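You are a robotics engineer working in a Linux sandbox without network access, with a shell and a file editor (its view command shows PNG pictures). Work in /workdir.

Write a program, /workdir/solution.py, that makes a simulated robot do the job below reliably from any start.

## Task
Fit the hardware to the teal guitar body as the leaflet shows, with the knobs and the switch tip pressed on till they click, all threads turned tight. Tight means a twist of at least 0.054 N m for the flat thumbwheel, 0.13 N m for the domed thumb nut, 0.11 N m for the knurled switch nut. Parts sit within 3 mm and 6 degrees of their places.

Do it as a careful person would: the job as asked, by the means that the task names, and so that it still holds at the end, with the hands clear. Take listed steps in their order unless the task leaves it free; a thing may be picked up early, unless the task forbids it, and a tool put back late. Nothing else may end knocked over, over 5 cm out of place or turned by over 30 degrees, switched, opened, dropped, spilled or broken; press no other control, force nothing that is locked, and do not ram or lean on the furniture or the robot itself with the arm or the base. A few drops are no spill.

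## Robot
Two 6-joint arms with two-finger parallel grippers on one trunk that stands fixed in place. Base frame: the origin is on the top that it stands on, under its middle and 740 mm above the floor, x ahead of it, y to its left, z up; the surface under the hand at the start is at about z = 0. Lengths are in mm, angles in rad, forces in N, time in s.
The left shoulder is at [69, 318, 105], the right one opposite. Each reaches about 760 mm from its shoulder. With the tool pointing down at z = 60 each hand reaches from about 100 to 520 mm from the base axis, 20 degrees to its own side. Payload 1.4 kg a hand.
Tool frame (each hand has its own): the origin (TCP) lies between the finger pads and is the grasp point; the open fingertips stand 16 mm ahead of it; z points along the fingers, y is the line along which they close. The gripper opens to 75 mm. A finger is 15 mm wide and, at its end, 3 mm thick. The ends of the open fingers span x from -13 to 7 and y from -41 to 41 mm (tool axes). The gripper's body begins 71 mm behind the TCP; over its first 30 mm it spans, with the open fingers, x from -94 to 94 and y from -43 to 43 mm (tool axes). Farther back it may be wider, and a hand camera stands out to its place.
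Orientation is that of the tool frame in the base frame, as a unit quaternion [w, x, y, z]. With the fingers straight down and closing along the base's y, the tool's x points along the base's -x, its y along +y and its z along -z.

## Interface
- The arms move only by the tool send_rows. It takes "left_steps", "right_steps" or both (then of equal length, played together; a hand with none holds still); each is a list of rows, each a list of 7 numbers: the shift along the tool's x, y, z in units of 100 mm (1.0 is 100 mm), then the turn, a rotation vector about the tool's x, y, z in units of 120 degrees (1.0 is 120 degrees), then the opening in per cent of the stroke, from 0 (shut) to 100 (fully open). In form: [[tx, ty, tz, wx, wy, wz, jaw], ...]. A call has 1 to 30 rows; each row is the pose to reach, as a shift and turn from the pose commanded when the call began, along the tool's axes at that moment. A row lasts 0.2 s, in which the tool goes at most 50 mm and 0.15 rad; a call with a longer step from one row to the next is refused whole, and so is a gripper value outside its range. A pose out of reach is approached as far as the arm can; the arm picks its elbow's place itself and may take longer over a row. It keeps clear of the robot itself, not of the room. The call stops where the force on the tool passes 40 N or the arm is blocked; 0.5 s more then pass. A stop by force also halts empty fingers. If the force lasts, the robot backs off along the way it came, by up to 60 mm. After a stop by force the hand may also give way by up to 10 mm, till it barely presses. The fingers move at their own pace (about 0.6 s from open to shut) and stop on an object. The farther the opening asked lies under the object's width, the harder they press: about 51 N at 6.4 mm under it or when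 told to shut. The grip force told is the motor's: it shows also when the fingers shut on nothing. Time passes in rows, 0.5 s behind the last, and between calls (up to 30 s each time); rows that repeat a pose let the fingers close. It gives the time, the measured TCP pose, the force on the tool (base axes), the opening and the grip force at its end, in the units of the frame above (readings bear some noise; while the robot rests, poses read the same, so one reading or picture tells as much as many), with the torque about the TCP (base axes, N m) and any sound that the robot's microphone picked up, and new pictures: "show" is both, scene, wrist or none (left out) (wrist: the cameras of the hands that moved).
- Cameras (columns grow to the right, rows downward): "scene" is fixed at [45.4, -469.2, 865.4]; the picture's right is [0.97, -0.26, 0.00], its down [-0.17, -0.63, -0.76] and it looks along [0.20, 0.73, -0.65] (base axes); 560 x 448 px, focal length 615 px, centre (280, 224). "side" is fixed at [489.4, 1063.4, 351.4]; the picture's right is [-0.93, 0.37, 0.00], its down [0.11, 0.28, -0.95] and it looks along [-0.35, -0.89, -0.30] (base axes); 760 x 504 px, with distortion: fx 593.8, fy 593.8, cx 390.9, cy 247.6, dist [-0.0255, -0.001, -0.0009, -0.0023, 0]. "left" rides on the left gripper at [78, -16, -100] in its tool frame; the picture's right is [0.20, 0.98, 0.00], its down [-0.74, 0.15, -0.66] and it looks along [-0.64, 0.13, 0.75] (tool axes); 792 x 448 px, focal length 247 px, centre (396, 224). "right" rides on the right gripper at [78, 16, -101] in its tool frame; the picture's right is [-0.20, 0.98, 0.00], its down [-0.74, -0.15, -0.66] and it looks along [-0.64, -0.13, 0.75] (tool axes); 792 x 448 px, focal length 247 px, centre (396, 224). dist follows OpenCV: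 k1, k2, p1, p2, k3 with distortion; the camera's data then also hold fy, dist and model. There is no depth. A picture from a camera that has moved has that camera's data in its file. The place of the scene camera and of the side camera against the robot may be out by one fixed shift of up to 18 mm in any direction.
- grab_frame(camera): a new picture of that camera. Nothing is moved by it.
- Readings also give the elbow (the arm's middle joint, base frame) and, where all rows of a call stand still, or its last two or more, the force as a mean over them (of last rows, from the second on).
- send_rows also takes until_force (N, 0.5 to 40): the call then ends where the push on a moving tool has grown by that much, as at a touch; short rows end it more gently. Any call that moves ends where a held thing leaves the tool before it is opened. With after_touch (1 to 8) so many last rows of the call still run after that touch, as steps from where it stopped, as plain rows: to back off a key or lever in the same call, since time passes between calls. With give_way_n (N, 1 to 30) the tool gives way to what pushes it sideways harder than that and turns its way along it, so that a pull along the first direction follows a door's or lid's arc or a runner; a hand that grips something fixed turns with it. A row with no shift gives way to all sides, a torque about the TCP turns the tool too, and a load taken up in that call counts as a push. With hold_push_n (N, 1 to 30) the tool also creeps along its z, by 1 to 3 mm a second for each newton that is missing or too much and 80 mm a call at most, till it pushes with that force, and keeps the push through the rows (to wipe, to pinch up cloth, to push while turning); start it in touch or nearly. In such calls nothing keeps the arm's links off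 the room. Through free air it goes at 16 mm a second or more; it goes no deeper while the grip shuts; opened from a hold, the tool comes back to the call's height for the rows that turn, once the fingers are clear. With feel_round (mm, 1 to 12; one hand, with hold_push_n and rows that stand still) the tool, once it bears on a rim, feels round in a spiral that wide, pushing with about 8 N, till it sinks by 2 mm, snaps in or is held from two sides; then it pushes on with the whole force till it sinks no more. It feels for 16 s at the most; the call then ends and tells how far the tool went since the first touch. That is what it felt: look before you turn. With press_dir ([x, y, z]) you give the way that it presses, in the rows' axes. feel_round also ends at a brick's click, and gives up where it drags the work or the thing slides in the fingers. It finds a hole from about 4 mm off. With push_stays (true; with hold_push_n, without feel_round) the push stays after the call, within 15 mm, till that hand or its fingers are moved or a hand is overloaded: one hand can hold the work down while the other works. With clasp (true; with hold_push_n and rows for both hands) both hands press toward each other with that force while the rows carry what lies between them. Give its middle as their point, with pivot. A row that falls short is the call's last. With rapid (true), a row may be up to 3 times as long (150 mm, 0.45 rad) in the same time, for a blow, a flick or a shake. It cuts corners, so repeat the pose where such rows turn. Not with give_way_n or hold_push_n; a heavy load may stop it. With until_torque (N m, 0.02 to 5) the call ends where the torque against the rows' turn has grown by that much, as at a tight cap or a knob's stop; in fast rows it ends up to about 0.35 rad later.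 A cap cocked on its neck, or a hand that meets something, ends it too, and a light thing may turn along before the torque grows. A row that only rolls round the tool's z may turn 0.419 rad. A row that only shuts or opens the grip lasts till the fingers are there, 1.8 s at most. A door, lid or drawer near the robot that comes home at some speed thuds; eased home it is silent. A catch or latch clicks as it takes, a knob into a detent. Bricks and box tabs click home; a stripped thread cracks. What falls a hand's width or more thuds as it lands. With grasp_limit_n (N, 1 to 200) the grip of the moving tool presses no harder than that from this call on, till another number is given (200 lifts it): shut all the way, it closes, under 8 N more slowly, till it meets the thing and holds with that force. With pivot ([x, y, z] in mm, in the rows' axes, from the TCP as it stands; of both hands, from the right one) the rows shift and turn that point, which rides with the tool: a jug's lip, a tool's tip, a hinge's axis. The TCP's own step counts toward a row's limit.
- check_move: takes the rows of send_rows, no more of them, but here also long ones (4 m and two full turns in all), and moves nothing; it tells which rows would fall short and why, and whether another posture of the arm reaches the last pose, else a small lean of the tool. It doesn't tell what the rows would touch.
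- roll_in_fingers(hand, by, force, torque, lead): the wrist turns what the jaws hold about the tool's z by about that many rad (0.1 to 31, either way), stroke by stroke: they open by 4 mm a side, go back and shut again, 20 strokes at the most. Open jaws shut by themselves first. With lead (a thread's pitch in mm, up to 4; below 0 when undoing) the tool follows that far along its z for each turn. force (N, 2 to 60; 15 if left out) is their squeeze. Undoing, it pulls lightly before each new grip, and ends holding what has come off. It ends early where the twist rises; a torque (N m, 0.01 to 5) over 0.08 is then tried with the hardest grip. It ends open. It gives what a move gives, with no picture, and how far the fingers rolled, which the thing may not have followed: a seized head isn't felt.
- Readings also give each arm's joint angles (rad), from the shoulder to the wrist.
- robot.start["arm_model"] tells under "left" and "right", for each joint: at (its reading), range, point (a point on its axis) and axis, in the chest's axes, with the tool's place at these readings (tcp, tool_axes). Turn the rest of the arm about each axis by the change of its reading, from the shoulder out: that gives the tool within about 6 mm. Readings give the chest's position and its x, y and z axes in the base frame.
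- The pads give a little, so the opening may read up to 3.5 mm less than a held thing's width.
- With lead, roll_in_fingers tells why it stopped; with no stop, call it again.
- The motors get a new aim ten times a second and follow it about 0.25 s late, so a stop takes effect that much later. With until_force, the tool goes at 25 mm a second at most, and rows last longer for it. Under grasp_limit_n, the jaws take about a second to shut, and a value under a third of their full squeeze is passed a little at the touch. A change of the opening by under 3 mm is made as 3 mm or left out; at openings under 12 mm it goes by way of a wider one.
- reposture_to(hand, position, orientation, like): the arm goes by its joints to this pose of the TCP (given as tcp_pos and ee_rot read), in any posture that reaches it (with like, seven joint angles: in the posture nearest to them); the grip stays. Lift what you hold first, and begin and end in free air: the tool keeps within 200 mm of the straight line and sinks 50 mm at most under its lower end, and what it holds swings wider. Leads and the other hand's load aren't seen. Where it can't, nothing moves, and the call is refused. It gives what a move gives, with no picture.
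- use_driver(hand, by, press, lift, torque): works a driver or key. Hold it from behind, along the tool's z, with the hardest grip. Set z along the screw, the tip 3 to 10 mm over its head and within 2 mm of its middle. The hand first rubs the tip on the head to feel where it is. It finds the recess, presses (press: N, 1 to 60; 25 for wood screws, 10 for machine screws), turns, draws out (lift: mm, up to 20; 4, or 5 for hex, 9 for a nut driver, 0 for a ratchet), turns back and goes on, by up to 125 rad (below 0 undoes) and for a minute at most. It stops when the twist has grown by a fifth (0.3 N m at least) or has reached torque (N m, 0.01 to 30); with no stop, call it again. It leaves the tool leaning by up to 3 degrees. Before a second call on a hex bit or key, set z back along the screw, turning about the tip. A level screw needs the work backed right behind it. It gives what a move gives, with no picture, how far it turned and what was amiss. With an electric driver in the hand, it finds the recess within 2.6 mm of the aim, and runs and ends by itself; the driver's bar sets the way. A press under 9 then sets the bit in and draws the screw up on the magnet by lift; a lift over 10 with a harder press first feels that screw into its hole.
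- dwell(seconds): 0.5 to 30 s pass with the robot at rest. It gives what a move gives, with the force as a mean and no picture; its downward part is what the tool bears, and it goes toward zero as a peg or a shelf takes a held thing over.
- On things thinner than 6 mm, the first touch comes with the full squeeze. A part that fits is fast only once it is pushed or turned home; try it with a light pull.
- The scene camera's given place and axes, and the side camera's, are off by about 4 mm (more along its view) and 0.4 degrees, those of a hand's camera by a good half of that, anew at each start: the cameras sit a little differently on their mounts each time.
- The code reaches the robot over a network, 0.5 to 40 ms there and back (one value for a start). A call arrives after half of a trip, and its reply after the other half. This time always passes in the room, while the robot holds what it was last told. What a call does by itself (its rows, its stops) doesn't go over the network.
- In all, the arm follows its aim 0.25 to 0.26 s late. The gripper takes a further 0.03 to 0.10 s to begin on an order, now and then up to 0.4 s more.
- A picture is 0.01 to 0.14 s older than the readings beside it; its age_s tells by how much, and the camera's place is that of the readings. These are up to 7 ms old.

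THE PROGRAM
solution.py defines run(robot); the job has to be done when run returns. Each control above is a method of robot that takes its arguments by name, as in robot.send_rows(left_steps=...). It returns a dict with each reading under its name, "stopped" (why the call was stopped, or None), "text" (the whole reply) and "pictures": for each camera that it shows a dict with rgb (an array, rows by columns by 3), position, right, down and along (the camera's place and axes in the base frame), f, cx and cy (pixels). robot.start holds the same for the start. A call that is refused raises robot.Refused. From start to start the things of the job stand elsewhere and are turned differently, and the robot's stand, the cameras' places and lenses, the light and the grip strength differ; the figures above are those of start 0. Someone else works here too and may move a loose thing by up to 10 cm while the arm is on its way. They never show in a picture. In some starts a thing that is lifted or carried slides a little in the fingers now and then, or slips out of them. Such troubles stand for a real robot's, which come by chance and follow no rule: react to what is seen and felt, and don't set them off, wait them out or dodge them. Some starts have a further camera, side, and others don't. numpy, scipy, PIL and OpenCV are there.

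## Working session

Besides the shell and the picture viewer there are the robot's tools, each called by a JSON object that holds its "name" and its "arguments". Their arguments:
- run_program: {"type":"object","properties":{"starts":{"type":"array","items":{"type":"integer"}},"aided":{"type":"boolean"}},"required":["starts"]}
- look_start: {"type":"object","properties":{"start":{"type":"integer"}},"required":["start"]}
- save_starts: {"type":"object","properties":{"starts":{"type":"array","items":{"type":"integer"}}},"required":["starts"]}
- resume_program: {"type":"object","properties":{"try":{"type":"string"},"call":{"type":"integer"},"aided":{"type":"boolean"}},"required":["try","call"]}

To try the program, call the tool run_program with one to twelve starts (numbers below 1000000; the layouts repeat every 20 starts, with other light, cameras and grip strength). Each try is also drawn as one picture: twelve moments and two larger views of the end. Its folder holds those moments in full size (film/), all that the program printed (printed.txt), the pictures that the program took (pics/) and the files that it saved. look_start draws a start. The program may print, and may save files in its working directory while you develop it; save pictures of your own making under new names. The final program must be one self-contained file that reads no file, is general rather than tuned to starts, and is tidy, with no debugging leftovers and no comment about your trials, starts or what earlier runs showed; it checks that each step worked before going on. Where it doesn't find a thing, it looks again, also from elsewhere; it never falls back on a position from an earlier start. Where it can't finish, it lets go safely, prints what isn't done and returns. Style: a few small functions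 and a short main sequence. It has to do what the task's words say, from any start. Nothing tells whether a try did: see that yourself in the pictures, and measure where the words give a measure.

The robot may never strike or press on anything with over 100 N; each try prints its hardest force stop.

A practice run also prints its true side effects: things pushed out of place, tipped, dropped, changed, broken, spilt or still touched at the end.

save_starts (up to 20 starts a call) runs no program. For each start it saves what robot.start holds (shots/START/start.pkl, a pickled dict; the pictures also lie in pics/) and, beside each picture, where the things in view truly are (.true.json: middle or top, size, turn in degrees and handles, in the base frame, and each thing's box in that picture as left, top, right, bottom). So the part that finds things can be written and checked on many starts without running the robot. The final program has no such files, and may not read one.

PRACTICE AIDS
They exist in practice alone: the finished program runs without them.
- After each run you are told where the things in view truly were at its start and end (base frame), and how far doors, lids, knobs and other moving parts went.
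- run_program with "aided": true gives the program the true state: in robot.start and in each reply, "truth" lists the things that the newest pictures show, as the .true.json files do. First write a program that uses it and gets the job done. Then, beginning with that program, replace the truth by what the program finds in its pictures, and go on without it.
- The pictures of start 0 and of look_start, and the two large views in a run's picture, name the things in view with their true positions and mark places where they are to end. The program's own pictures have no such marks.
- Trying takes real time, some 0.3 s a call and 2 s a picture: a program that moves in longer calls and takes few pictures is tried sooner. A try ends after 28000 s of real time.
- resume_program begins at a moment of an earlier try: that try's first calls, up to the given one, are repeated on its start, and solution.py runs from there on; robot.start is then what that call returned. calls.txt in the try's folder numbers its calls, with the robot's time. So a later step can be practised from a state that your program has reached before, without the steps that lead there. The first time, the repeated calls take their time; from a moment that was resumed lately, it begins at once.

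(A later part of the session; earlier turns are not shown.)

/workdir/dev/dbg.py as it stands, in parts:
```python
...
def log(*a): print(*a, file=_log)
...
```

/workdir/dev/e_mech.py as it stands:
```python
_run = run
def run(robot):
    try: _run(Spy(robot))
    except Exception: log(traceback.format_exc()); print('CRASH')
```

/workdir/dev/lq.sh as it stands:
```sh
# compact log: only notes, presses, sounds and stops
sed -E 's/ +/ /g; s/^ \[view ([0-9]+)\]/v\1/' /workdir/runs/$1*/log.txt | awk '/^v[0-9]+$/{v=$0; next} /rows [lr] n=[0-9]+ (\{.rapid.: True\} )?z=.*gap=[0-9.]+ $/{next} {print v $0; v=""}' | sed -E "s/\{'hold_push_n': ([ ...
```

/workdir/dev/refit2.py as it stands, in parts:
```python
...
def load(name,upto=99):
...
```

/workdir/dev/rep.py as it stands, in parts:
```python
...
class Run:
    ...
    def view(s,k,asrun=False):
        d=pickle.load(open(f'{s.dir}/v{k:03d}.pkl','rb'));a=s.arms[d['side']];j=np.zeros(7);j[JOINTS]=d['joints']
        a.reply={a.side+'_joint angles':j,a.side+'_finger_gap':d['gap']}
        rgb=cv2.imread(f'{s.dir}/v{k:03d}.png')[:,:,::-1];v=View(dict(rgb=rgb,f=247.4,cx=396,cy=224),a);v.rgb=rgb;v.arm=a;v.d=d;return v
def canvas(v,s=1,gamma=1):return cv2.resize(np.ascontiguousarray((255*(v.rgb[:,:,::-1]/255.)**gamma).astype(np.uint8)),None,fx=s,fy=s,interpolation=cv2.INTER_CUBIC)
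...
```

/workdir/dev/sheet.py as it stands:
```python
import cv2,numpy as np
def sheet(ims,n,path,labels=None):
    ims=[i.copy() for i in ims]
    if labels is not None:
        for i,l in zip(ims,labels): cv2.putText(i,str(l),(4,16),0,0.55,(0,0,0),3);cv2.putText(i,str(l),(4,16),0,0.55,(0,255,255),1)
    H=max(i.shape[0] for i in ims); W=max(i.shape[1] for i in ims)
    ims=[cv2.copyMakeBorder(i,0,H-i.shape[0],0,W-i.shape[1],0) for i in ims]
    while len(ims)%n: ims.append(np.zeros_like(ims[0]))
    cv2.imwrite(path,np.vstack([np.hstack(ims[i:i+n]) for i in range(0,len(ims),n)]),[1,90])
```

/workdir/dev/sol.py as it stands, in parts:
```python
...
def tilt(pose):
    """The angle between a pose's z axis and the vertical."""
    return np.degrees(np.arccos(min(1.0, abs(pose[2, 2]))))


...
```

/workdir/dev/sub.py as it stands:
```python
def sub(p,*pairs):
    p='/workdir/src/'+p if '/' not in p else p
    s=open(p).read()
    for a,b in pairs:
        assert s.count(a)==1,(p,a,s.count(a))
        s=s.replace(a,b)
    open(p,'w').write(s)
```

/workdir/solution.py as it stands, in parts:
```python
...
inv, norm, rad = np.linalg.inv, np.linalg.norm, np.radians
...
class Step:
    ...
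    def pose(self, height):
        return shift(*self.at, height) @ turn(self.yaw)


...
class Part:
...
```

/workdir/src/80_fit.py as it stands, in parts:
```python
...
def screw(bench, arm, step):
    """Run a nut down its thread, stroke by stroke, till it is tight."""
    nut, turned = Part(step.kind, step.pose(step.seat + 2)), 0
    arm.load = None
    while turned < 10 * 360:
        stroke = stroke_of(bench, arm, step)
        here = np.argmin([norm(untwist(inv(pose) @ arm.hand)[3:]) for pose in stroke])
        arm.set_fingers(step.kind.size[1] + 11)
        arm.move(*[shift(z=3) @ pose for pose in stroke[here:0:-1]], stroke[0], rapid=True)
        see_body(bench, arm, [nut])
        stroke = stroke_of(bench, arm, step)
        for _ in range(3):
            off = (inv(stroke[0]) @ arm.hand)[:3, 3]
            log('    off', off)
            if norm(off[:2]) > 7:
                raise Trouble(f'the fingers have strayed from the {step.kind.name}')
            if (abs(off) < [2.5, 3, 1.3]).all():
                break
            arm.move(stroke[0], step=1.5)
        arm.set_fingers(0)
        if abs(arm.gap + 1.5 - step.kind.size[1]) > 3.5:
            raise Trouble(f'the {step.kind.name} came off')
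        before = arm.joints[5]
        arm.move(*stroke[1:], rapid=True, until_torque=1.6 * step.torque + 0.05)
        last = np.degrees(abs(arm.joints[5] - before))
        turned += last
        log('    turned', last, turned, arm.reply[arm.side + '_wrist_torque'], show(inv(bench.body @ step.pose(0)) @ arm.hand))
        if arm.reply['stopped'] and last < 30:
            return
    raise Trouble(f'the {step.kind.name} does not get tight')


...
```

View /workdir/view/a.jpg

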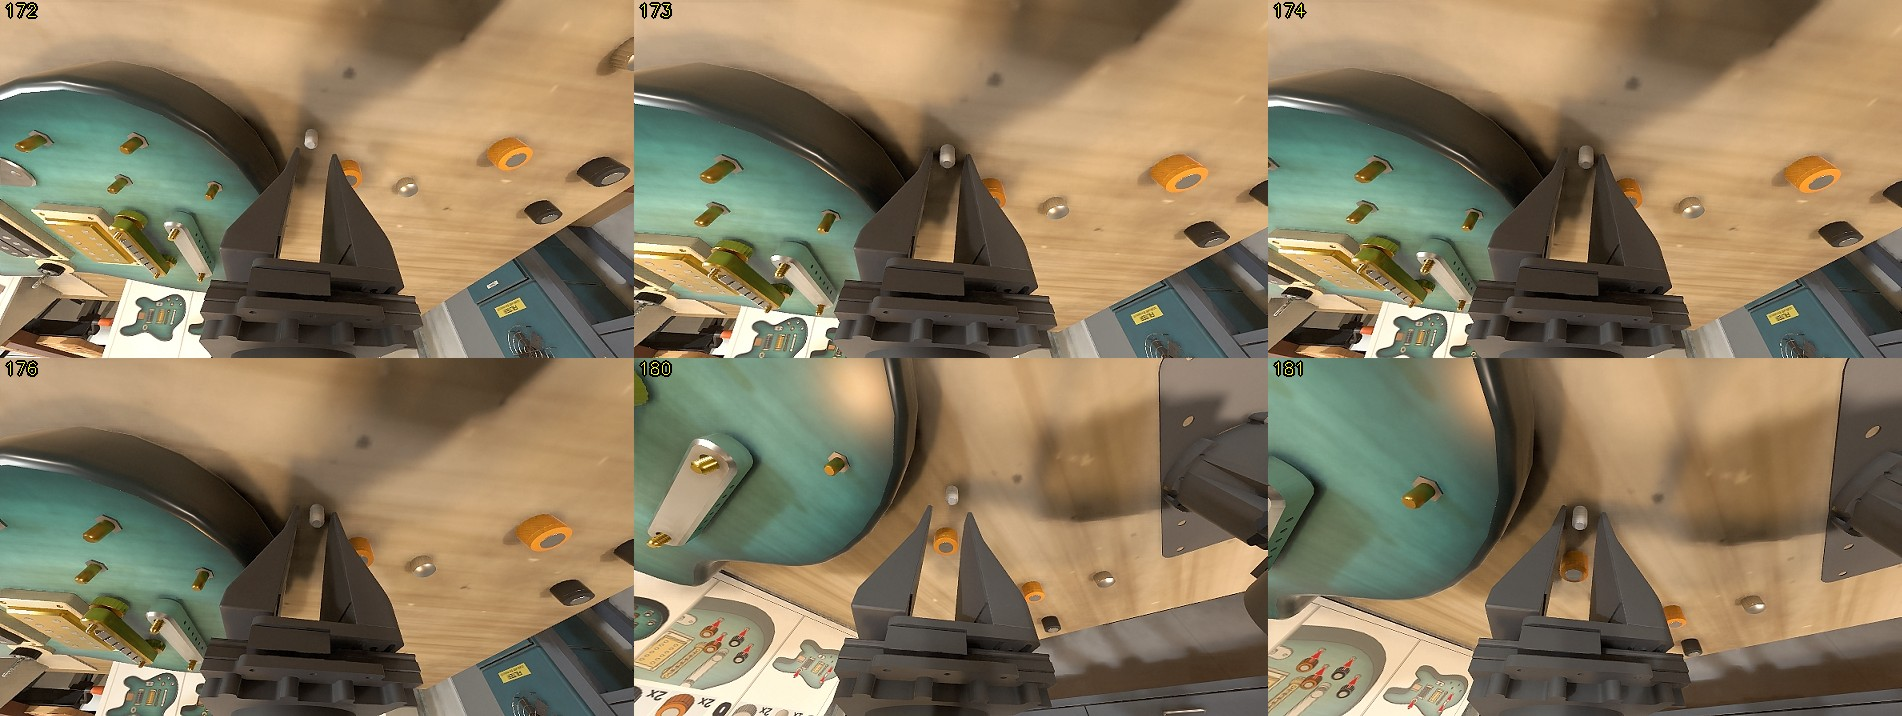

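```bash
cd /workdir/dev; python3 - <<'E'
from sub import sub
sub('80_fit.py',("if norm(off[:2]) > 7:","if norm(off[:2]) > 10:"),
("nut, turned = Part(step.kind, step.pose(step.seat + 2)), 0","nut, turned, stops = Part(step.kind, step.pose(step.seat + 2)), 0, 0"),
("        turned += last\n","        turned, stops = turned + last, stops + 1 if arm.reply['stopped'] else 0\n"),
("        if arm.reply['stopped'] and last < 30:","        if stops > 1 and last < 30:"))
E
cat > final.py <<'E'
# the clean build: the sources without their logging lines
import glob,re,ast
src=''.join(open(f).read() for f in sorted(glob.glob('/workdir/src/[0-9]*.py')))
src=''.join(l for l in src.splitlines(True) if not re.match(r'\s*(log|checkpoint|calibrated)\(',l))
ast.parse(src);assert not re.search(r'(?<![.\w])(log|checkpoint|calibrated|show)\(',src)
open('/workdir/solution.py','w').write(src);print(len(src.splitlines()),'lines, widest',max(map(len,src.splitlines())))
E
python3 final.py; python3 -m pyflakes ../solution.py 2>&1 | head; cp ../solution.py ../solution_clean_v1.py; python3 build.py dbg.py e_mech.py
```

```text
1506 lines, widest 136
python3.13: No module named pyflakes
```

{"name": "run_program", "arguments": {"starts": [112,116,117,118,104,133]}}

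```text
start 112: the program ran to its end; ended at 1243 s after 1068 calls; force stops 0; side effects: none; picture: runs/038_start112/film.png
truly, at the start (base frame, mm): open black pickup middle [150.0, 45.0, 13.0], turned -4.0 degrees; cream pickup ring middle [384.0, 128.0, 4.0], turned -7.0 degrees; covered gold pickup middle [252.0, 134.0, 13.0], turned 1.0 degrees; cream pickup ring middle [463.0, 147.0, 4.0], turned 7.0 degrees; saddle bridge middle [481.0, 265.0, 7.0], turned 27.0 degrees; tailpiece middle [548.0, 297.0, 7.0], turned -10.0 degrees; jack plate middle [384.0, 293.0, 9.0], turned -96.0 degrees; cream switch washer middle [331.0, 233.0, 2.0], turned -94.0 degrees; flat thumbwheel middle [233.0, 321.0, 3.0], turned -100.0 degrees; domed thumb nut middle [157.0, 312.0, 7.0], turned -118.0 degrees; flat thumbwheel middle [115.0, 171.0, 3.0], turned -82.0 degrees; domed thumb nut middle [176.0, 231.0, 7.0], turned -114.0 degrees; black knob middle [335.0, 341.0, 8.0], turned -76.0 degrees; black knob middle [381.0, 222.0, 8.0], turned -95.0 degrees; orange knob middle [271.0, 274.0, 8.0], turned -96.0 degrees; orange knob middle [197.0, 129.0, 8.0], turned -79.0 degrees
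truly, at the end (base frame, mm): open black pickup middle [345.0, -212.0, 42.0], turned -90.0 degrees; cream pickup ring middle [346.0, -136.0, 47.0], turned 90.0 degrees; covered gold pickup middle [345.0, -135.0, 42.0], turned -90.0 degrees; cream pickup ring middle [346.0, -212.0, 47.0], turned 90.0 degrees; saddle bridge middle [481.0, 265.0, 7.0], turned 27.0 degrees; tailpiece middle [142.0, 39.0, 9.0], turned -165.0 degrees; jack plate middle [267.0, -167.0, 40.0], turned -91.0 degrees; cream switch washer middle [417.0, -225.0, 45.0], turned 21.0 degrees; flat thumbwheel middle [308.0, -89.0, 48.0], turned 85.0 degrees; domed thumb nut middle [157.0, 312.0, 7.0], turned -118.0 degrees; flat thumbwheel middle [382.0, -89.0, 48.0], turned 77.0 degrees; domed thumb nut middle [176.0, 231.0, 7.0], turned -114.0 degrees; black knob middle [335.0, 341.0, 8.0], turned -76.0 degrees; black knob middle [381.0, 222.0, 8.0], turned -95.0 degrees; orange knob middle [271.0, 274.0, 8.0], turned -96.0 degrees; orange knob middle [197.0, 129.0, 8.0], turned -79.0 degrees
Stopped because the tailpiece is no longer where it was. Not fitted: tailpiece, bridge, switch tip, domed nut, domed nut, orange knob, orange knob, black knob, black knob

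start 116: the program ran to its end; ended at 1156 s after 968 calls; force stops 0; side effects: none; picture: runs/038_start116/film.png
truly, at the start (base frame, mm): open black pickup middle [218.0, 329.0, 13.0], turned -23.0 degrees; cream pickup ring middle [392.0, 322.0, 4.0], turned 1.0 degrees; covered gold pickup middle [303.0, 325.0, 13.0], turned -16.0 degrees; cream pickup ring middle [467.0, 317.0, 4.0], turned 16.0 degrees; saddle bridge middle [474.0, 466.0, 7.0], turned -12.0 degrees; tailpiece middle [527.0, 496.0, 7.0], turned 14.0 degrees; jack plate middle [426.0, 514.0, 9.0], turned -97.0 degrees; cream switch washer middle [336.0, 430.0, 2.0], turned -96.0 degrees; flat thumbwheel middle [157.0, 445.0, 3.0], turned -118.0 degrees; domed thumb nut middle [265.0, 543.0, 7.0], turned -84.0 degrees; flat thumbwheel middle [82.0, 440.0, 3.0], turned -118.0 degrees; domed thumb nut middle [397.0, 455.0, 7.0], turned -65.0 degrees; black knob middle [187.0, 503.0, 8.0], turned -119.0 degrees; black knob middle [264.0, 493.0, 8.0], turned -55.0 degrees; orange knob middle [225.0, 409.0, 8.0], turned -84.0 degrees; orange knob middle [273.0, 428.0, 8.0], turned -60.0 degrees
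truly, at the end (base frame, mm): open black pickup middle [345.0, -11.0, 42.0], turned -90.0 degrees; cream pickup ring middle [345.0, 64.0, 47.0], turned -90.0 degrees; covered gold pickup middle [344.0, 64.0, 42.0], turned -90.0 degrees; cream pickup ring middle [345.0, -11.0, 47.0], turned 90.0 degrees; saddle bridge middle [344.0, 110.0, 58.0], turned -90.0 degrees; tailpiece middle [344.0, 153.0, 50.0], turned -90.0 degrees; jack plate middle [267.0, 32.0, 40.0], turned 89.0 degrees; cream switch washer middle [416.0, -25.0, 45.0], turned 73.0 degrees; flat thumbwheel middle [308.0, 111.0, 48.0], turned -108.0 degrees; domed thumb nut middle [386.0, 153.0, 63.0], turned 178.0 degrees; flat thumbwheel middle [382.0, 111.0, 48.0], turned -145.0 degrees; domed thumb nut middle [304.0, 153.0, 63.0], turned -107.0 degrees; black knob middle [263.0, 187.0, 52.0], turned -160.0 degrees; black knob middle [229.0, 149.0, 52.0], turned -131.0 degrees; orange knob middle [235.0, 91.0, 52.0], turned -61.0 degrees; orange knob middle [265.0, 123.0, 52.0], turned -28.0 degrees

start 117: the program ran to its end; ended at 1513 s after 1236 calls; force stops 0; side effects: none; picture: runs/038_start117/film.png
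truly, at the start (base frame, mm): open black pickup middle [128.0, 97.0, 13.0], turned -5.0 degrees; cream pickup ring middle [309.0, 99.0, 4.0], turned 4.0 degrees; covered gold pickup middle [230.0, 125.0, 13.0], turned -8.0 degrees; cream pickup ring middle [447.0, 155.0, 4.0], turned -16.0 degrees; saddle bridge middle [434.0, 275.0, 7.0], turned 1.0 degrees; tailpiece middle [490.0, 293.0, 7.0], turned -9.0 degrees; jack plate middle [377.0, 310.0, 9.0], turned -85.0 degrees; cream switch washer middle [348.0, 228.0, 2.0], turned -90.0 degrees; flat thumbwheel middle [244.0, 313.0, 3.0], turned -93.0 degrees; domed thumb nut middle [173.0, 260.0, 7.0], turned -83.0 degrees; flat thumbwheel middle [223.0, 271.0, 3.0], turned -107.0 degrees; domed thumb nut middle [180.0, 297.0, 7.0], turned -88.0 degrees; black knob middle [312.0, 333.0, 8.0], turned -86.0 degrees; black knob middle [329.0, 283.0, 8.0], turned -83.0 degrees; orange knob middle [140.0, 212.0, 8.0], turned -93.0 degrees; orange knob middle [201.0, 213.0, 8.0], turned -106.0 degrees
truly, at the end (base frame, mm): open black pickup middle [344.0, -211.0, 42.0], turned -90.0 degrees; cream pickup ring middle [345.0, -135.0, 47.0], turned 90.0 degrees; covered gold pickup middle [344.0, -135.0, 42.0], turned -90.0 degrees; cream pickup ring middle [344.0, -212.0, 47.0], turned 90.0 degrees; saddle bridge middle [344.0, -89.0, 58.0], turned 89.0 degrees; tailpiece middle [344.0, -48.0, 50.0], turned 90.0 degrees; jack plate middle [266.0, -167.0, 40.0], turned 89.0 degrees; cream switch washer middle [417.0, -224.0, 45.0], turned -64.0 degrees; flat thumbwheel middle [382.0, -89.0, 48.0], turned 177.0 degrees; domed thumb nut middle [386.0, -47.0, 63.0], turned 94.0 degrees; flat thumbwheel middle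 [308.0, -89.0, 48.0], turned 97.0 degrees; domed thumb nut middle [304.0, -47.0, 63.0], turned -171.0 degrees; black knob middle [263.0, -13.0, 52.0], turned -52.0 degrees; black knob middle [229.0, -51.0, 52.0], turned 113.0 degrees; orange knob middle [265.0, -77.0, 52.0], turned -40.0 degrees; orange knob middle [235.0, -109.0, 52.0], turned 88.0 degrees

start 118: the program ran to its end; ended at 1422 s after 1179 calls; force stops 0; side effects: none; picture: runs/038_start118/film.png
truly, at the start (base frame, mm): open black pickup middle [153.0, 98.0, 13.0], turned -22.0 degrees; cream pickup ring middle [364.0, 135.0, 4.0], turned -12.0 degrees; covered gold pickup middle [274.0, 125.0, 13.0], turned 14.0 degrees; cream pickup ring middle [467.0, 132.0, 4.0], turned 5.0 degrees; saddle bridge middle [475.0, 293.0, 7.0], turned 24.0 degrees; tailpiece middle [555.0, 258.0, 7.0], turned -27.0 degrees; jack plate middle [399.0, 295.0, 9.0], turned -92.0 degrees; cream switch washer middle [333.0, 230.0, 2.0], turned -80.0 degrees; flat thumbwheel middle [262.0, 297.0, 3.0], turned -99.0 degrees; domed thumb nut middle [160.0, 304.0, 7.0], turned -86.0 degrees; flat thumbwheel middle [209.0, 277.0, 3.0], turned -100.0 degrees; domed thumb nut middle [156.0, 167.0, 7.0], turned -87.0 degrees; black knob middle [291.0, 344.0, 8.0], turned -76.0 degrees; black knob middle [331.0, 282.0, 8.0], turned -102.0 degrees; orange knob middle [89.0, 158.0, 8.0], turned -108.0 degrees; orange knob middle [234.0, 214.0, 8.0], turned -63.0 degrees
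truly, at the end (base frame, mm): open black pickup middle [345.0, -211.0, 42.0], turned -90.0 degrees; cream pickup ring middle [345.0, -136.0, 47.0], turned -90.0 degrees; covered gold pickup middle [344.0, -135.0, 42.0], turned 90.0 degrees; cream pickup ring middle [344.0, -212.0, 47.0], turned -90.0 degrees; saddle bridge middle [345.0, -89.0, 58.0], turned -91.0 degrees; tailpiece middle [345.0, -48.0, 50.0], turned -90.0 degrees; jack plate middle [267.0, -166.0, 40.0], turned -90.0 degrees; cream switch washer middle [417.0, -225.0, 45.0], turned -27.0 degrees; flat thumbwheel middle [382.0, -89.0, 48.0], turned -57.0 degrees; domed thumb nut middle [304.0, -47.0, 63.0], turned -103.0 degrees; flat thumbwheel middle [308.0, -89.0, 48.0], turned -45.0 degrees; domed thumb nut middle [386.0, -47.0, 63.0], turned -51.0 degrees; black knob middle [229.0, -51.0, 52.0], turned -52.0 degrees; black knob middle [263.0, -13.0, 52.0], turned -54.0 degrees; orange knob middle [265.0, -77.0, 52.0], turned -12.0 degrees; orange knob middle [235.0, -109.0, 52.0], turned 150.0 degrees

start 104: the program ran to its end; ended at 1365 s after 1214 calls; force stops 0; side effects: none; picture: runs/038_start104/film.png
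truly, at the start (base frame, mm): open black pickup middle [138.0, 200.0, 13.0], turned -27.0 degrees; cream pickup ring middle [365.0, 208.0, 4.0], turned -11.0 degrees; covered gold pickup middle [286.0, 235.0, 13.0], turned 19.0 degrees; cream pickup ring middle [453.0, 217.0, 4.0], turned -12.0 degrees; saddle bridge middle [436.0, 411.0, 7.0], turned 3.0 degrees; tailpiece middle [527.0, 359.0, 7.0], turned 19.0 degrees; jack plate middle [387.0, 425.0, 9.0], turned -72.0 degrees; cream switch washer middle [364.0, 296.0, 2.0], turned -95.0 degrees; flat thumbwheel middle [278.0, 389.0, 3.0], turned -93.0 degrees; domed thumb nut middle [148.0, 370.0, 7.0], turned -81.0 degrees; flat thumbwheel middle [133.0, 323.0, 3.0], turned -66.0 degrees; domed thumb nut middle [221.0, 238.0, 7.0], turned -62.0 degrees; black knob middle [198.0, 368.0, 8.0], turned -54.0 degrees; black knob middle [393.0, 343.0, 8.0], turned -93.0 degrees; orange knob middle [211.0, 301.0, 8.0], turned -84.0 degrees; orange knob middle [254.0, 316.0, 8.0], turned -95.0 degrees
truly, at the end (base frame, mm): open black pickup middle [344.0, -111.0, 42.0], turned 90.0 degrees; cream pickup ring middle [344.0, -36.0, 47.0], turned -90.0 degrees; covered gold pickup middle [344.0, -35.0, 42.0], turned -90.0 degrees; cream pickup ring middle [344.0, -111.0, 47.0], turned 90.0 degrees; saddle bridge middle [344.0, 12.0, 58.0], turned -90.0 degrees; tailpiece middle [344.0, 53.0, 50.0], turned -90.0 degrees; jack plate middle [266.0, -68.0, 40.0], turned 89.0 degrees; cream switch washer middle [416.0, -124.0, 45.0], turned 138.0 degrees; flat thumbwheel middle [307.0, 11.0, 48.0], turned 109.0 degrees; domed thumb nut middle [303.0, 53.0, 63.0], turned 177.0 degrees; flat thumbwheel middle [381.0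, 11.0, 48.0], turned 100.0 degrees; domed thumb nut middle [385.0, 53.0, 63.0], turned -65.0 degrees; black knob middle [228.0, 49.0, 52.0], turned 99.0 degrees; black knob middle [262.0, 87.0, 52.0], turned -45.0 degrees; orange knob middle [234.0, -9.0, 52.0], turned -61.0 degrees; orange knob middle [264.0, 23.0, 52.0], turned 100.0 degrees

start 133: the program ran to its end; ended at 1459 s after 2486 calls; force stops 0; side effects: none; picture: runs/038_start133/film.png
truly, at the start (base frame, mm): open black pickup middle [148.0, 227.0, 13.0], turned 12.0 degrees; cream pickup ring middle [377.0, 322.0, 4.0], turned -11.0 degrees; covered gold pickup middle [261.0, 321.0, 13.0], turned 0.0 degrees; cream pickup ring middle [474.0, 318.0, 4.0], turned -1.0 degrees; saddle bridge middle [476.0, 449.0, 7.0], turned -19.0 degrees; tailpiece middle [591.0, 473.0, 7.0], turned 10.0 degrees; jack plate middle [369.0, 520.0, 9.0], turned -85.0 degrees; cream switch washer middle [301.0, 425.0, 2.0], turned -92.0 degrees; flat thumbwheel middle [147.0, 397.0, 3.0], turned -101.0 degrees; domed thumb nut middle [261.0, 511.0, 7.0], turned -60.0 degrees; flat thumbwheel middle [178.0, 471.0, 3.0], turned -75.0 degrees; domed thumb nut middle [313.0, 367.0, 7.0], turned -75.0 degrees; black knob middle [423.0, 522.0, 8.0], turned -119.0 degrees; black knob middle [310.0, 503.0, 8.0], turned -104.0 degrees; orange knob middle [171.0, 319.0, 8.0], turned -87.0 degrees; orange knob middle [240.0, 419.0, 8.0], turned -100.0 degrees
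truly, at the end (base frame, mm): open black pickup middle [344.0, -11.0, 42.0], turned -90.0 degrees; cream pickup ring middle [344.0, 65.0, 47.0], turned -90.0 degrees; covered gold pickup middle [344.0, 66.0, 42.0], turned -90.0 degrees; cream pickup ring middle [345.0, -10.0, 47.0], turned 90.0 degrees; saddle bridge middle [344.0, 111.0, 58.0], turned -89.0 degrees; tailpiece middle [344.0, 154.0, 50.0], turned -90.0 degrees; jack plate middle [267.0, 33.0, 40.0], turned 89.0 degrees; cream switch washer middle [416.0, -24.0, 45.0], turned 90.0 degrees; flat thumbwheel middle [382.0, 111.0, 48.0], turned -168.0 degrees; domed thumb nut middle [304.0, 153.0, 63.0], turned -120.0 degrees; flat thumbwheel middle [308.0, 111.0, 48.0], turned 96.0 degrees; domed thumb nut middle [386.0, 153.0, 63.0], turned -112.0 degrees; black knob middle [263.0, 187.0, 52.0], turned 160.0 degrees; black knob middle [229.0, 149.0, 52.0], turned 114.0 degrees; orange knob middle [235.0, 91.0, 52.0], turned 81.0 degrees; orange knob middle [265.0, 123.0, 52.0], turned 87.0 degrees
```

```bash
cd /workdir/dev; for r in 038_start116 038_start117 038_start118 038_start104 038_start133; do echo == $r; bash sm.sh $r | sed 's/\. //g; s/sits [0-9.]*@/s/g; s/AT(\([^ ]*\) \([^ ]*\) /(/g; s/np.float64//g; s/^[0-9]*:[0-9]* //; s/v[0-9]* dropped \[[^]]*\][^]]*\]//g' | cut -c1-300 | tr '\n' ';'; echo; done; bash sm.sh 038_start112 >/dev/null; awk '/CHECKPOINT.* 9 tail/{f=1} f' ../runs/038_start112/log.txt | cut -c1-230 | head -75
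```

```text
== 038_start116
;0 jack plate l0 (0.8) (-8.7) s-11.8 ;1 gold pickup l0 (-6.4) s-11.8 ;2 black pickup l0 (-9.1) s-11.0 ;3 washer r0 (4.2) s-0.1 ;4 thumbwheel l0 (17.5) tight@1082 s2.3 ;5 thumbwheel l0 (14.1) tight@1086 s2.0 ;6 ring l0 (2.3) s1.6 ;7 ring l0 (1.1) s1.4 ;8 switch nut r12.0 (11.9) pull(11.74>12.13) tight@2179 s5.2 ;9 tailpiece l0 (15.0) s3.9 s1.9 ;10 bridge l0 (15.9) s9.4 ;11 switch tip r0 (25.0) snap s16.5 ;12 domed nut l0 (21.2) pull(20.48>20.52) tight@2073 s15.9 ;13 domed nut l0 (20.8) pull(20.46>20.45) tight@2064 s15.7 ;14 orange knob l0 (4.5) snap s1.5 ;15 orange knob l0 (3.6) snap s1.6 ;16 black knob l0 (4.3) snap s1.0 ;17 black knob l0 (5.7) snap s0.8;
== 038_start117
;0 jack plate r0 (-8.8) s-10.8 ;1 gold pickup r0 (-7.6) s-13.0 ;2 black pickup r0 (-7.0) s-13.2 ;3 washer r0 (6.3) s0.0 ;4 thumbwheel l0 (15.5) tight@1079 s2.9 ;5 thumbwheel r0 (22.7) (23.4) (15.9) tight@1085 s2.9 ;6 ring r0 (2.4) s1.1 ;7 ring r0 (1.6) s0.8 ;8 switch nut r0 (9.5) pull(9.72>9.86) tight@2061 s5.2 ;9 tailpiece r0 (12.4) s2.5 ;10 bridge r0 (16.5) s8.2 ;11 switch tip r0 (23.3) snap s16.9 ;12 domed nut r0 (20.2) pull(19.61>19.65) tight@2058 s15.8 ;13 domed nut r12.0 (20.1) pull(19.92>19.92) tight@2063 s15.3 ;14 orange knob l0 (3.9) s2.7 [710 the orange knob is not home] l0 s2.5 snap s1.7 ;15 orange knob l0 (4.1) s1.4 [767 the orange knob is not home] l0 s0.8 snap s1.4 ;16 black knob l0 (4.5) snap s0.9 ;17 black knob l0 (6.0) snap s2.0;
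== 038_start118
;0 jack plate r0 (-0.1) (-7.5) s-11.3 ;1 gold pickup r0 (-7.7) s-13.2 ;2 black pickup r0 (-7.6) s-11.9 ;3 washer r0 (5.2) s0.5 ;4 thumbwheel l0 (18.5) tight@1084 s2.3 ;5 thumbwheel r0 (17.4) tight@1086 s2.8 ;6 ring r0 (2.8) s0.8 ;7 ring r0 (2.2) s0.7 ;8 switch nut r0 (9.3) pull(9.63>9.79) tight@2052 s5.0 ;9 tailpiece r0 (13.4) s1.8 ;10 bridge r0 (16.2) s8.4 ;11 switch tip r0 (23.2) snap s17.6 ;12 domed nut r0 (20.0) pull(19.5>19.61) tight@2053 s14.3 ;13 domed nut r0 (20.3) pull(19.75>19.8) tight@2067 s15.7 ;14 orange knob l0 (2.6) snap s1.4 ;15 orange knob l0 (5.9) snap s1.4 ;16 black knob l0 (4.0) snap s0.7 ;17 black knob l0 (7.0) snap s1.5;
== 038_start104
;0 jack plate r0 (-7.8) s-12.1 ;1 gold pickup r0 (-5.5) s-13.1 ;2 black pickup r0 (-8.1) s-12.0 ;3 washer r0 (5.7) s0.9 ;4 thumbwheel l0 (15.2) tight@1088 s2.7 ;5 thumbwheel l0 (15.5) tight@1084 s2.8 ;6 ring r0 (2.2) s0.8 ;7 ring r0 (2.2) s0.5 ;8 switch nut r0 (9.8) pull(8.93>8.83) tight@2070 s5.2 ;9 tailpiece l0 (12.0) s0.2 ;10 bridge l0 (12.7) s7.3 ;11 switch tip r0 (22.2) snap s16.8 ;12 domed nut l0 (20.4) pull(19.57>19.6) tight@2060 s15.2 ;13 domed nut l12.0 (20.7) pull(19.86>19.9) tight@2070 s15.3 ;14 orange knob l0 (6.5) snap s1.3 ;15 orange knob l0 (3.4) snap s1.2 ;16 black knob l0 (3.4) snap s1.1 ;17 black knob l0 (6.0) snap s1.4;
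== 038_start133
;0 jack plate l0 (0.9) (0.1) (-0.1) (0.9) (-8.6) s-12.7 ;1 gold pickup l0 (-9.1) s-12.4 ;2 black pickup r0 (-5.0) s-12.2 ;3 washer r0 (3.9) s-0.5 ;4 thumbwheel l0 (14.7) tight@1082 s2.5 ;5 thumbwheel l0 [246 the thumbwheel slid in the fingers] l0 [258 the thumbwheel slid in the fingers] l0 (14.6) tight@1088 s2.3 ;6 ring l0 (6.0) s1.4 ;7 ring r0 (5.2) s0.8 ;8 switch nut r12.0 (10.1) pull(9.57>9.63) tight@2058 s5.2 ;9 tailpiece l0   [464 the tailpiece is no longer where it was] l0  [470 a pose is out of reach] l0 (12.9) s-0.1 ;10 bridge l0 (14.8) s7.5 ;11 switch tip r0 (22.0) snap s17.0 ;12 domed nut l0 (21.1) pull(20.17>20.26) tight@2050 s15.6 ;13 domed nut l0 (21.1) pull(20.25>20.37) tight@2061 s15.5 ;14 orange knob l0 (3.9) snap s1.6 ;15 orange knob l0 (4.8) snap s1.3 ;16 black knob l0 (4.0) snap s2.3 ;17 black knob l0 (3.6) snap s1.1;
CHECKPOINT 635 9 tailpiece 
    arm right 0
  #636 t=766.5 rows r n=1  z=124.8 Fz=-2.1 gap=28.5 
  #637 t=767.7 rows r n=1  z=126.2 Fz=-1.0 gap=32.4 
  #638 t=768.6 rows l n=1  z=131.0 Fz=-0.3 gap=32.4 
  cpu 1.2
  #639 t=770.6 rows r n=1  z=126.3 Fz=0.0 gap=32.4 
  #640 t=775.0 rows r n=18  z=128.3 Fz=0.5 gap=32.4 
  #642 t=777.1 rows l n=7  z=135.2 Fz=-2.0 gap=32.4 
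  #643 t=778.1 rows l n=2  z=133.4 Fz=-4.2 gap=32.4 
  #644 t=779.2 rows l n=3  z=59.1 Fz=-0.7 gap=32.4 
  [view 150]
    spot [535.77 298.41  -2.03  -0.08   0.1   80.46] score 0.92 moved [ 2.56 -1.63] 0.0028348259868948844
  #646 t=780.6 rows l n=3  z=35.2 Fz=1.0 gap=32.4 
  #647 t=781.9 rows l n=4  z=30.6 Fz=0.7 gap=32.4 
  #648 t=783.5 rows l n=5 {'hold_push_n': 3} z=20.0 Fz=1.2 gap=32.4 
  [view 151]
    part [536.2  298.03  -3.35  -0.     0.    80.48] like 0.90
    landed True [ 1.64 -1.25]
  #650 t=784.5 rows l n=1  z=19.8 Fz=0.5 gap=17.2 
  #651 t=785.3 rows l n=1  z=52.8 Fz=-3.4 gap=17.2 
  #654 t=786.6 rows l n=2  z=139.0 Fz=-1.0 gap=0.0 stopped in row 2 (left hand): the held thing left the tool
TROUBLE the left hand stopped in row 2 (left hand): the held thing left the tool; the commanded pose is now the measured one
  #655 t=787.4 rows l n=1  z=139.9 Fz=0.1 gap=0.0 
  #656 t=788.5 rows l n=1  z=138.8 Fz=0.5 gap=74.9 
  #657 t=791.1 rows l n=10  z=136.3 Fz=-3.1 gap=74.9 
  [view 152]
    dropped []
  #659 t=792.8 rows l n=2  z=131.2 Fz=1.8 gap=74.9 
  [view 153]
    dropped []
  #661 t=795.5 rows l n=8  z=137.9 Fz=-1.6 gap=74.9 
  [view 154]
    dropped []
  #663 t=798.2 rows l n=8  z=136.2 Fz=-2.4 gap=74.9 
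  [view 155]
    dropped []
  #665 t=800.7 rows l n=8  z=134.2 Fz=-1.7 gap=74.9 
  [view 156]
    dropped []
    arm right 0
  #667 t=801.6 rows l n=1  z=134.4 Fz=-1.0 gap=74.9 
  #668 t=803.2 rows l n=5  z=135.7 Fz=1.5 gap=74.9 
  [view 157]
  #670 t=804.8 rows l n=3  z=134.4 Fz=-0.4 gap=74.9 
  [view 158]
  #672 t=806.6 rows l n=5  z=139.0 Fz=0.4 gap=74.9 
  [view 159]
  #674 t=808.9 rows l n=6  z=135.8 Fz=-2.8 gap=74.9 
  [view 160]
  #676 t=810.2 rows l n=2  z=136.6 Fz=1.5 gap=74.9 
  [view 161]
  #678 t=812.8 rows l n=8  z=109.6 Fz=-1.0 gap=74.9 
  [view 162]
  #680 t=813.9 rows l n=1  z=120.1 Fz=-1.9 gap=74.9 
  #681 t=815.1 rows l n=3  z=135.4 Fz=0.3 gap=74.9 
  [view 163]
  #683 t=817.1 rows l n=5  z=141.8 Fz=-1.6 gap=74.9 
  [view 164]
  #685 t=819.6 rows l n=8  z=137.1 Fz=0.8 gap=74.9 
  [view 165]
  #687 t=821.5 rows l n=5  z=111.8 Fz=0.5 gap=74.9 
  [view 166]
  #689 t=823.9 rows l n=7  z=137.1 Fz=0.4 gap=74.9 
  [view 167]
  #691 t=827.2 rows l n=12  z=135.3 Fz=1.3 gap=74.9 
  [view 168]
  #693 t=829.3 rows l n=5  z=140.4 Fz=1.0 gap=74.9 
  [view 169]
  #695 t=831.1 rows l n=4  z=139.2 Fz=0.7 gap=74.9 
  [view 170]
  #697 t=833.6 rows l n=8  z=140.6 Fz=2.0 gap=74.9 
  [view 171]
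  #699 t=835.7 rows l n=6  z=137.5 Fz=1.1 gap=74.9 
  [view 172]
```

```bash
cd /workdir/dev; awk '/CHECKPOINT.* 9 tail/{f=1} f' /tmp/038_start112.txt | cut -c1-170 | sed -n '8,75p'; grep -h -B3 "left the tool" ../runs/0[23]*/log.txt | grep -v TROUBLE | grep "^  #\|^--" | cut -c1-130; python3 - <<'E'
from rep import *
R=Run('038_start112');ims=[];ks=(151,152,153,155,164,171)
for k in ks:
    v=R.view(k);ims.append(canvas(v,.8,.8))
sheet(ims,3,'../view/a.jpg',list(map(str,ks)))
E
```

```text
 #654 t=786.6 rows l n=2 z=139.0 Fz=-1.0 gap=0.0 stopped in row 2 (left hand): the held thing left the tool
TROUBLE the left hand stopped in row 2 (left hand): the held thing left the tool; 
v152 dropped []
v153 dropped []
v154 dropped []
v155 dropped []
v156 dropped []
 arm right 0
v174 spot [565.57 359.39 -2.04 0. -0. 92.52] score 0.55 moved [ 2.46 -10.52] 0.939912590484127
 #714 t=851.0 rows l n=5 push3 z=22.7 Fz=4.4 gap=32.4 
v175 part [569.23 364.94 -3.96 0. -0. 92.65] like 0.47
 landed True [-5.29 3.49]
 #718 t=854.7 rows l n=5 push3 z=22.4 Fz=4.7 gap=32.4 
v176 part [565.29 366.33 -3.94 0. -0. 92.86] like 0.49
 landed True [-1.39 -3.2 ]
 #729 t=865.7 rows l n=6 push3 z=23.8 Fz=3.6 gap=13.7 
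v178 dropped []
v179 dropped []
v180 dropped []
v181 dropped []
v182 dropped []
TROUBLE the tailpiece is no longer where it was
 arm right 0
v184 dropped []
v185 dropped []
v186 dropped []
v187 dropped []
v188 dropped []
TROUBLE the tailpiece is no longer where it was
 arm right 0
v190 dropped []
v191 dropped []
v192 dropped []
v193 dropped []
v194 dropped []
TROUBLE the tailpiece is no longer where it was
 arm right 0
v213 dropped []
v214 dropped []
v215 dropped []
v216 dropped []
v217 dropped []
TROUBLE the tailpiece is no longer where it was
 arm right 0
v219 dropped []
v220 dropped []
v221 dropped []
v222 dropped []
v223 dropped []
TROUBLE the tailpiece is no longer where it was
 arm right 0
v240 cpu 0.9
v242 dropped []
v243 dropped []
v244 dropped []
v245 dropped []
v246 dropped []
TROUBLE the tailpiece is no longer where it was
 arm right 0
v248 dropped []
v249 dropped []
v250 dropped []
v251 dropped []
v252 dropped []
TROUBLE the tailpiece is no longer where it was
 arm right 0
v254 dropped []
v255 dropped []
  #671 t=805.7 rows l n=1  z=36.4 Fz=-0.7 gap=17.3 
  #672 t=806.6 rows l n=2  z=120.5 Fz=-2.8 gap=17.3 
  #673 t=810.0 rows l n=18  z=170.5 Fz=-0.2 gap=0.0 stopped in row 12 (left hand): the held thing left the tool
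--
  #68 t=95.5 rows l n=2  z=123.3 Fz=-2.9 gap=26.3 
  #69 t=96.5 rows l n=24  z=126.0 Fz=1.4 gap=0.0 heard: thud | stopped in row 3 (left hand): the held thing left the tool
--
  #176 t=205.9 rows r n=2  z=130.7 Fz=-1.2 gap=0.0 stopped in row 2 (right hand): the held thing left the tool
--
  #717 t=831.5 rows r n=2  z=129.8 Fz=-1.1 gap=0.0 stopped in row 2 (right hand): the held thing left the tool
--
  #547 t=677.0 rows l n=2  z=125.2 Fz=-0.3 gap=0.0 heard: thud | stopped in row 2 (left hand): the held thing left the tool
--
  #653 t=688.5 rows l n=1  z=43.7 Fz=-2.2 gap=18.3 
  #656 t=689.8 rows l n=2  z=125.6 Fz=-3.5 gap=18.3 
  #657 t=696.4 rows l n=30  z=125.8 Fz=-0.8 gap=18.3 
  #658 t=697.7 rows l n=4  z=28.3 Fz=1.0 gap=0.0 stopped in row 4 (left hand): the held thing left the tool
--
  #650 t=784.5 rows l n=1  z=19.8 Fz=0.5 gap=17.2 
  #651 t=785.3 rows l n=1  z=52.8 Fz=-3.4 gap=17.2 
  #654 t=786.6 rows l n=2  z=139.0 Fz=-1.0 gap=0.0 stopped in row 2 (left hand): the held thing left the tool
```

View /workdir/view/a.jpg

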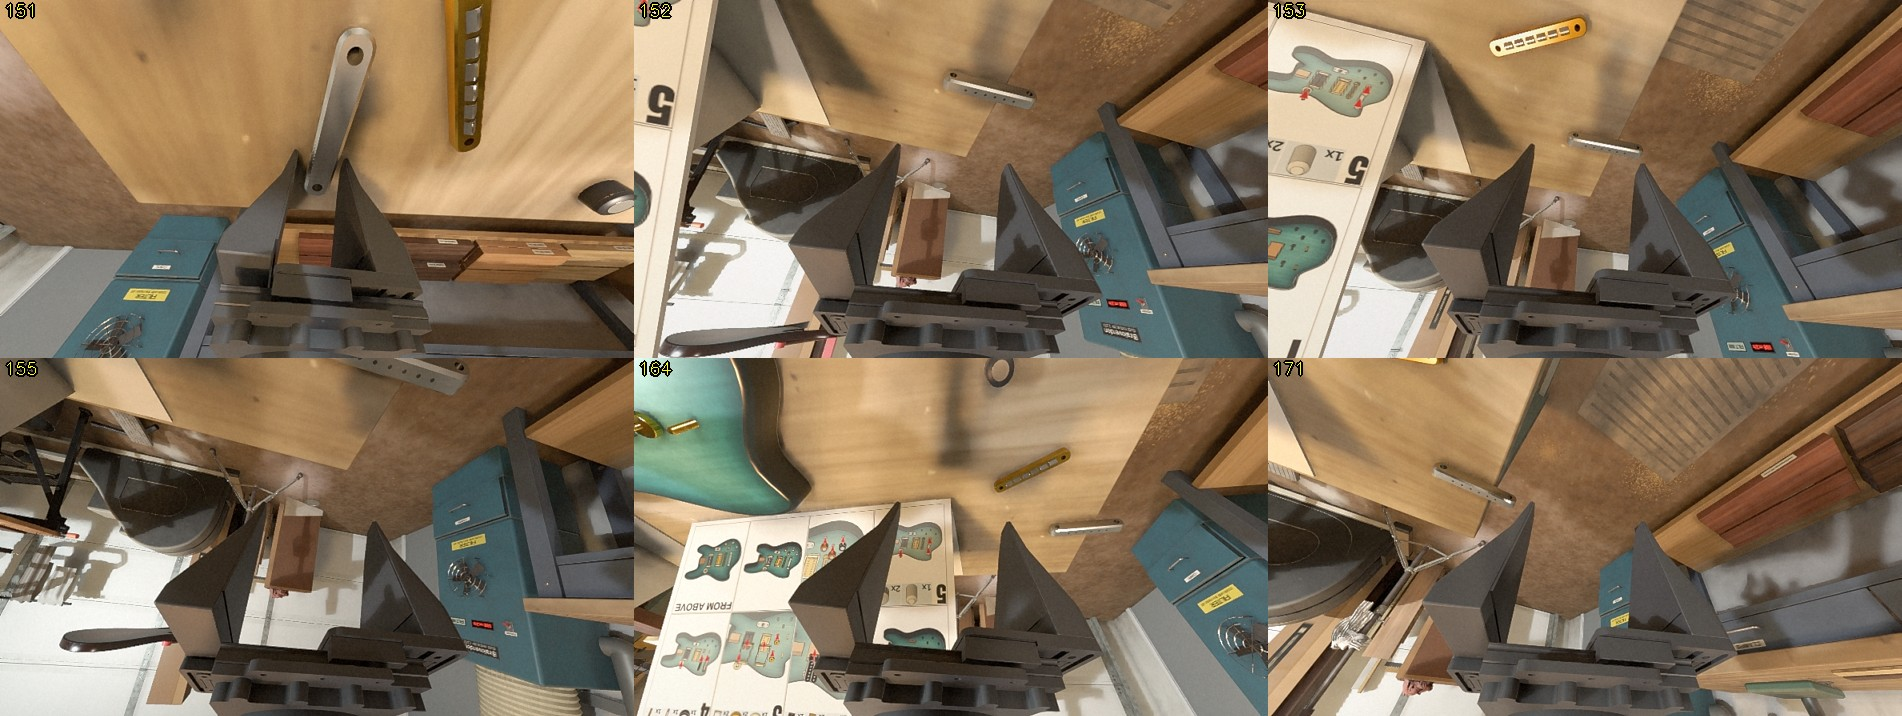

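```bash
cd /workdir/dev; python3 - <<'E'
from rep import *
for d in sorted(glob.glob('../runs/0[23]*')):
    try: L=open(d+'/log.txt').read().split('\n')
    except: continue
    for i,l in enumerate(L):
        if 'left the tool' in l and l.startswith('  #'):
            ck=[x for x in L[:i] if x.startswith('CHECKPOINT')][-1:]
            k=int(re.findall(r'\[view (\d+)\]','\n'.join(L[:i]))[-1]);dd=pickle.load(open(f'{d}/v{k:03d}.pkl','rb'))
            print(d[8:],ck,l[:60],'last hand',dd['hand'][:3,3],'tilt %.0f'%tilt(dd['hand']),'fingers',-dd['hand'][:2,2])
            print('      ',[x[:75] for x in L[i:i+40] if 'dropped [(' in x or ' spot ' in x][:1])
E
sed -n '/^#\? *65[0-4]/p' ../runs/038_start112/calls.txt | cut -c1-300; grep -n "" ../runs/038_start112/calls.txt | sed -n 650,657p | cut -c1-300; ls ../runs/038_start112 | grep -v "^v\|^ck"; ls ../runs/038_start112/film
```

```text
027_start73 ['CHECKPOINT 649 9 tailpiece ']   #673 t=810.0 rows l n=18  z=170.5 Fz=-0.2 gap=0.0 stopped  last hand [617.07 473.04  25.28] tilt 18 fingers [0.3 0.1]
       []
028_start63 ['CHECKPOINT 67 0 jack plate held']   #69 t=96.5 rows l n=24  z=126.0 Fz=1.4 gap=0.0 heard: thud last hand [386.62 473.43  38.45] tilt 0 fingers [-0. -0.]
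       ['    dropped [(array([391.69, 465.35,   0.83,  -0.  ,   0.  ,  86.63]), np.f']
028_start74 ['CHECKPOINT 175 1 gold pickup held']   #176 t=205.9 rows r n=2  z=130.7 Fz=-1.2 gap=0.0 stopped i last hand [115.42 -76.36  49.37] tilt 0 fingers [ 0. -0.]
       ['    dropped [(array([122.8 , -64.14,   2.  ,  -0.05,  -0.08, 176.75]), np.f']
028_start74 ['CHECKPOINT 716 9 tailpiece held']   #717 t=831.5 rows r n=2  z=129.8 Fz=-1.1 gap=0.0 stopped i last hand [150.69 -17.87  29.51] tilt 1 fingers [-0.02 -0.01]
       ['    dropped [(array([150.22,  -8.46,   4.35,  -0.  ,  -0.01,  42.42]), np.f']
028_start75 ['CHECKPOINT 546 9 tailpiece held']   #547 t=677.0 rows l n=2  z=125.2 Fz=-0.3 gap=0.0 heard: th last hand [147.91 121.5   33.05] tilt 1 fingers [-0.01  0.  ]
       ['    dropped [(array([146.57, 109.87,   3.31,   0.04,  -0.02, 127.24]), np.f']
036_start81 ['CHECKPOINT 638 8 switch nut ']   #658 t=697.7 rows l n=4  z=28.3 Fz=1.0 gap=0.0 stopped in  last hand [364.21 336.68   0.64] tilt 0 fingers [-0.  0.]
       ['    dropped [(array([153.  ,  -4.18,   0.43,   0.  ,   0.  ,   0.01]), np.f']
038_start112 ['CHECKPOINT 635 9 tailpiece ']   #654 t=786.6 rows l n=2  z=139.0 Fz=-1.0 gap=0.0 stopped i last hand [541.84 324.1   -3.16] tilt 1 fingers [0.01 0.  ]
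       []
650 784.5 s send_rows
651 785.3 s send_rows
652 785.5 s check_move
653 785.5 s check_move
654 786.6 s send_rows
650:650 784.5 s send_rows
651:651 785.3 s send_rows
652:652 785.5 s check_move
653:653 785.5 s check_move
654:654 786.6 s send_rows
655:655 787.4 s send_rows
656:656 788.5 s send_rows
657:657 791.1 s send_rows
cal.pkl
calls.txt
film
film.png
log.txt
pics
printed.txt
solution.py
start.pkl
00_0s.png
01_37s.png
02_91s.png
03_131s.png
04_202s.png
05_282s.png
06_440s.png
07_604s.png
08_747s.png
09_875s.png
10_1077s.png
11_1243s.png
```

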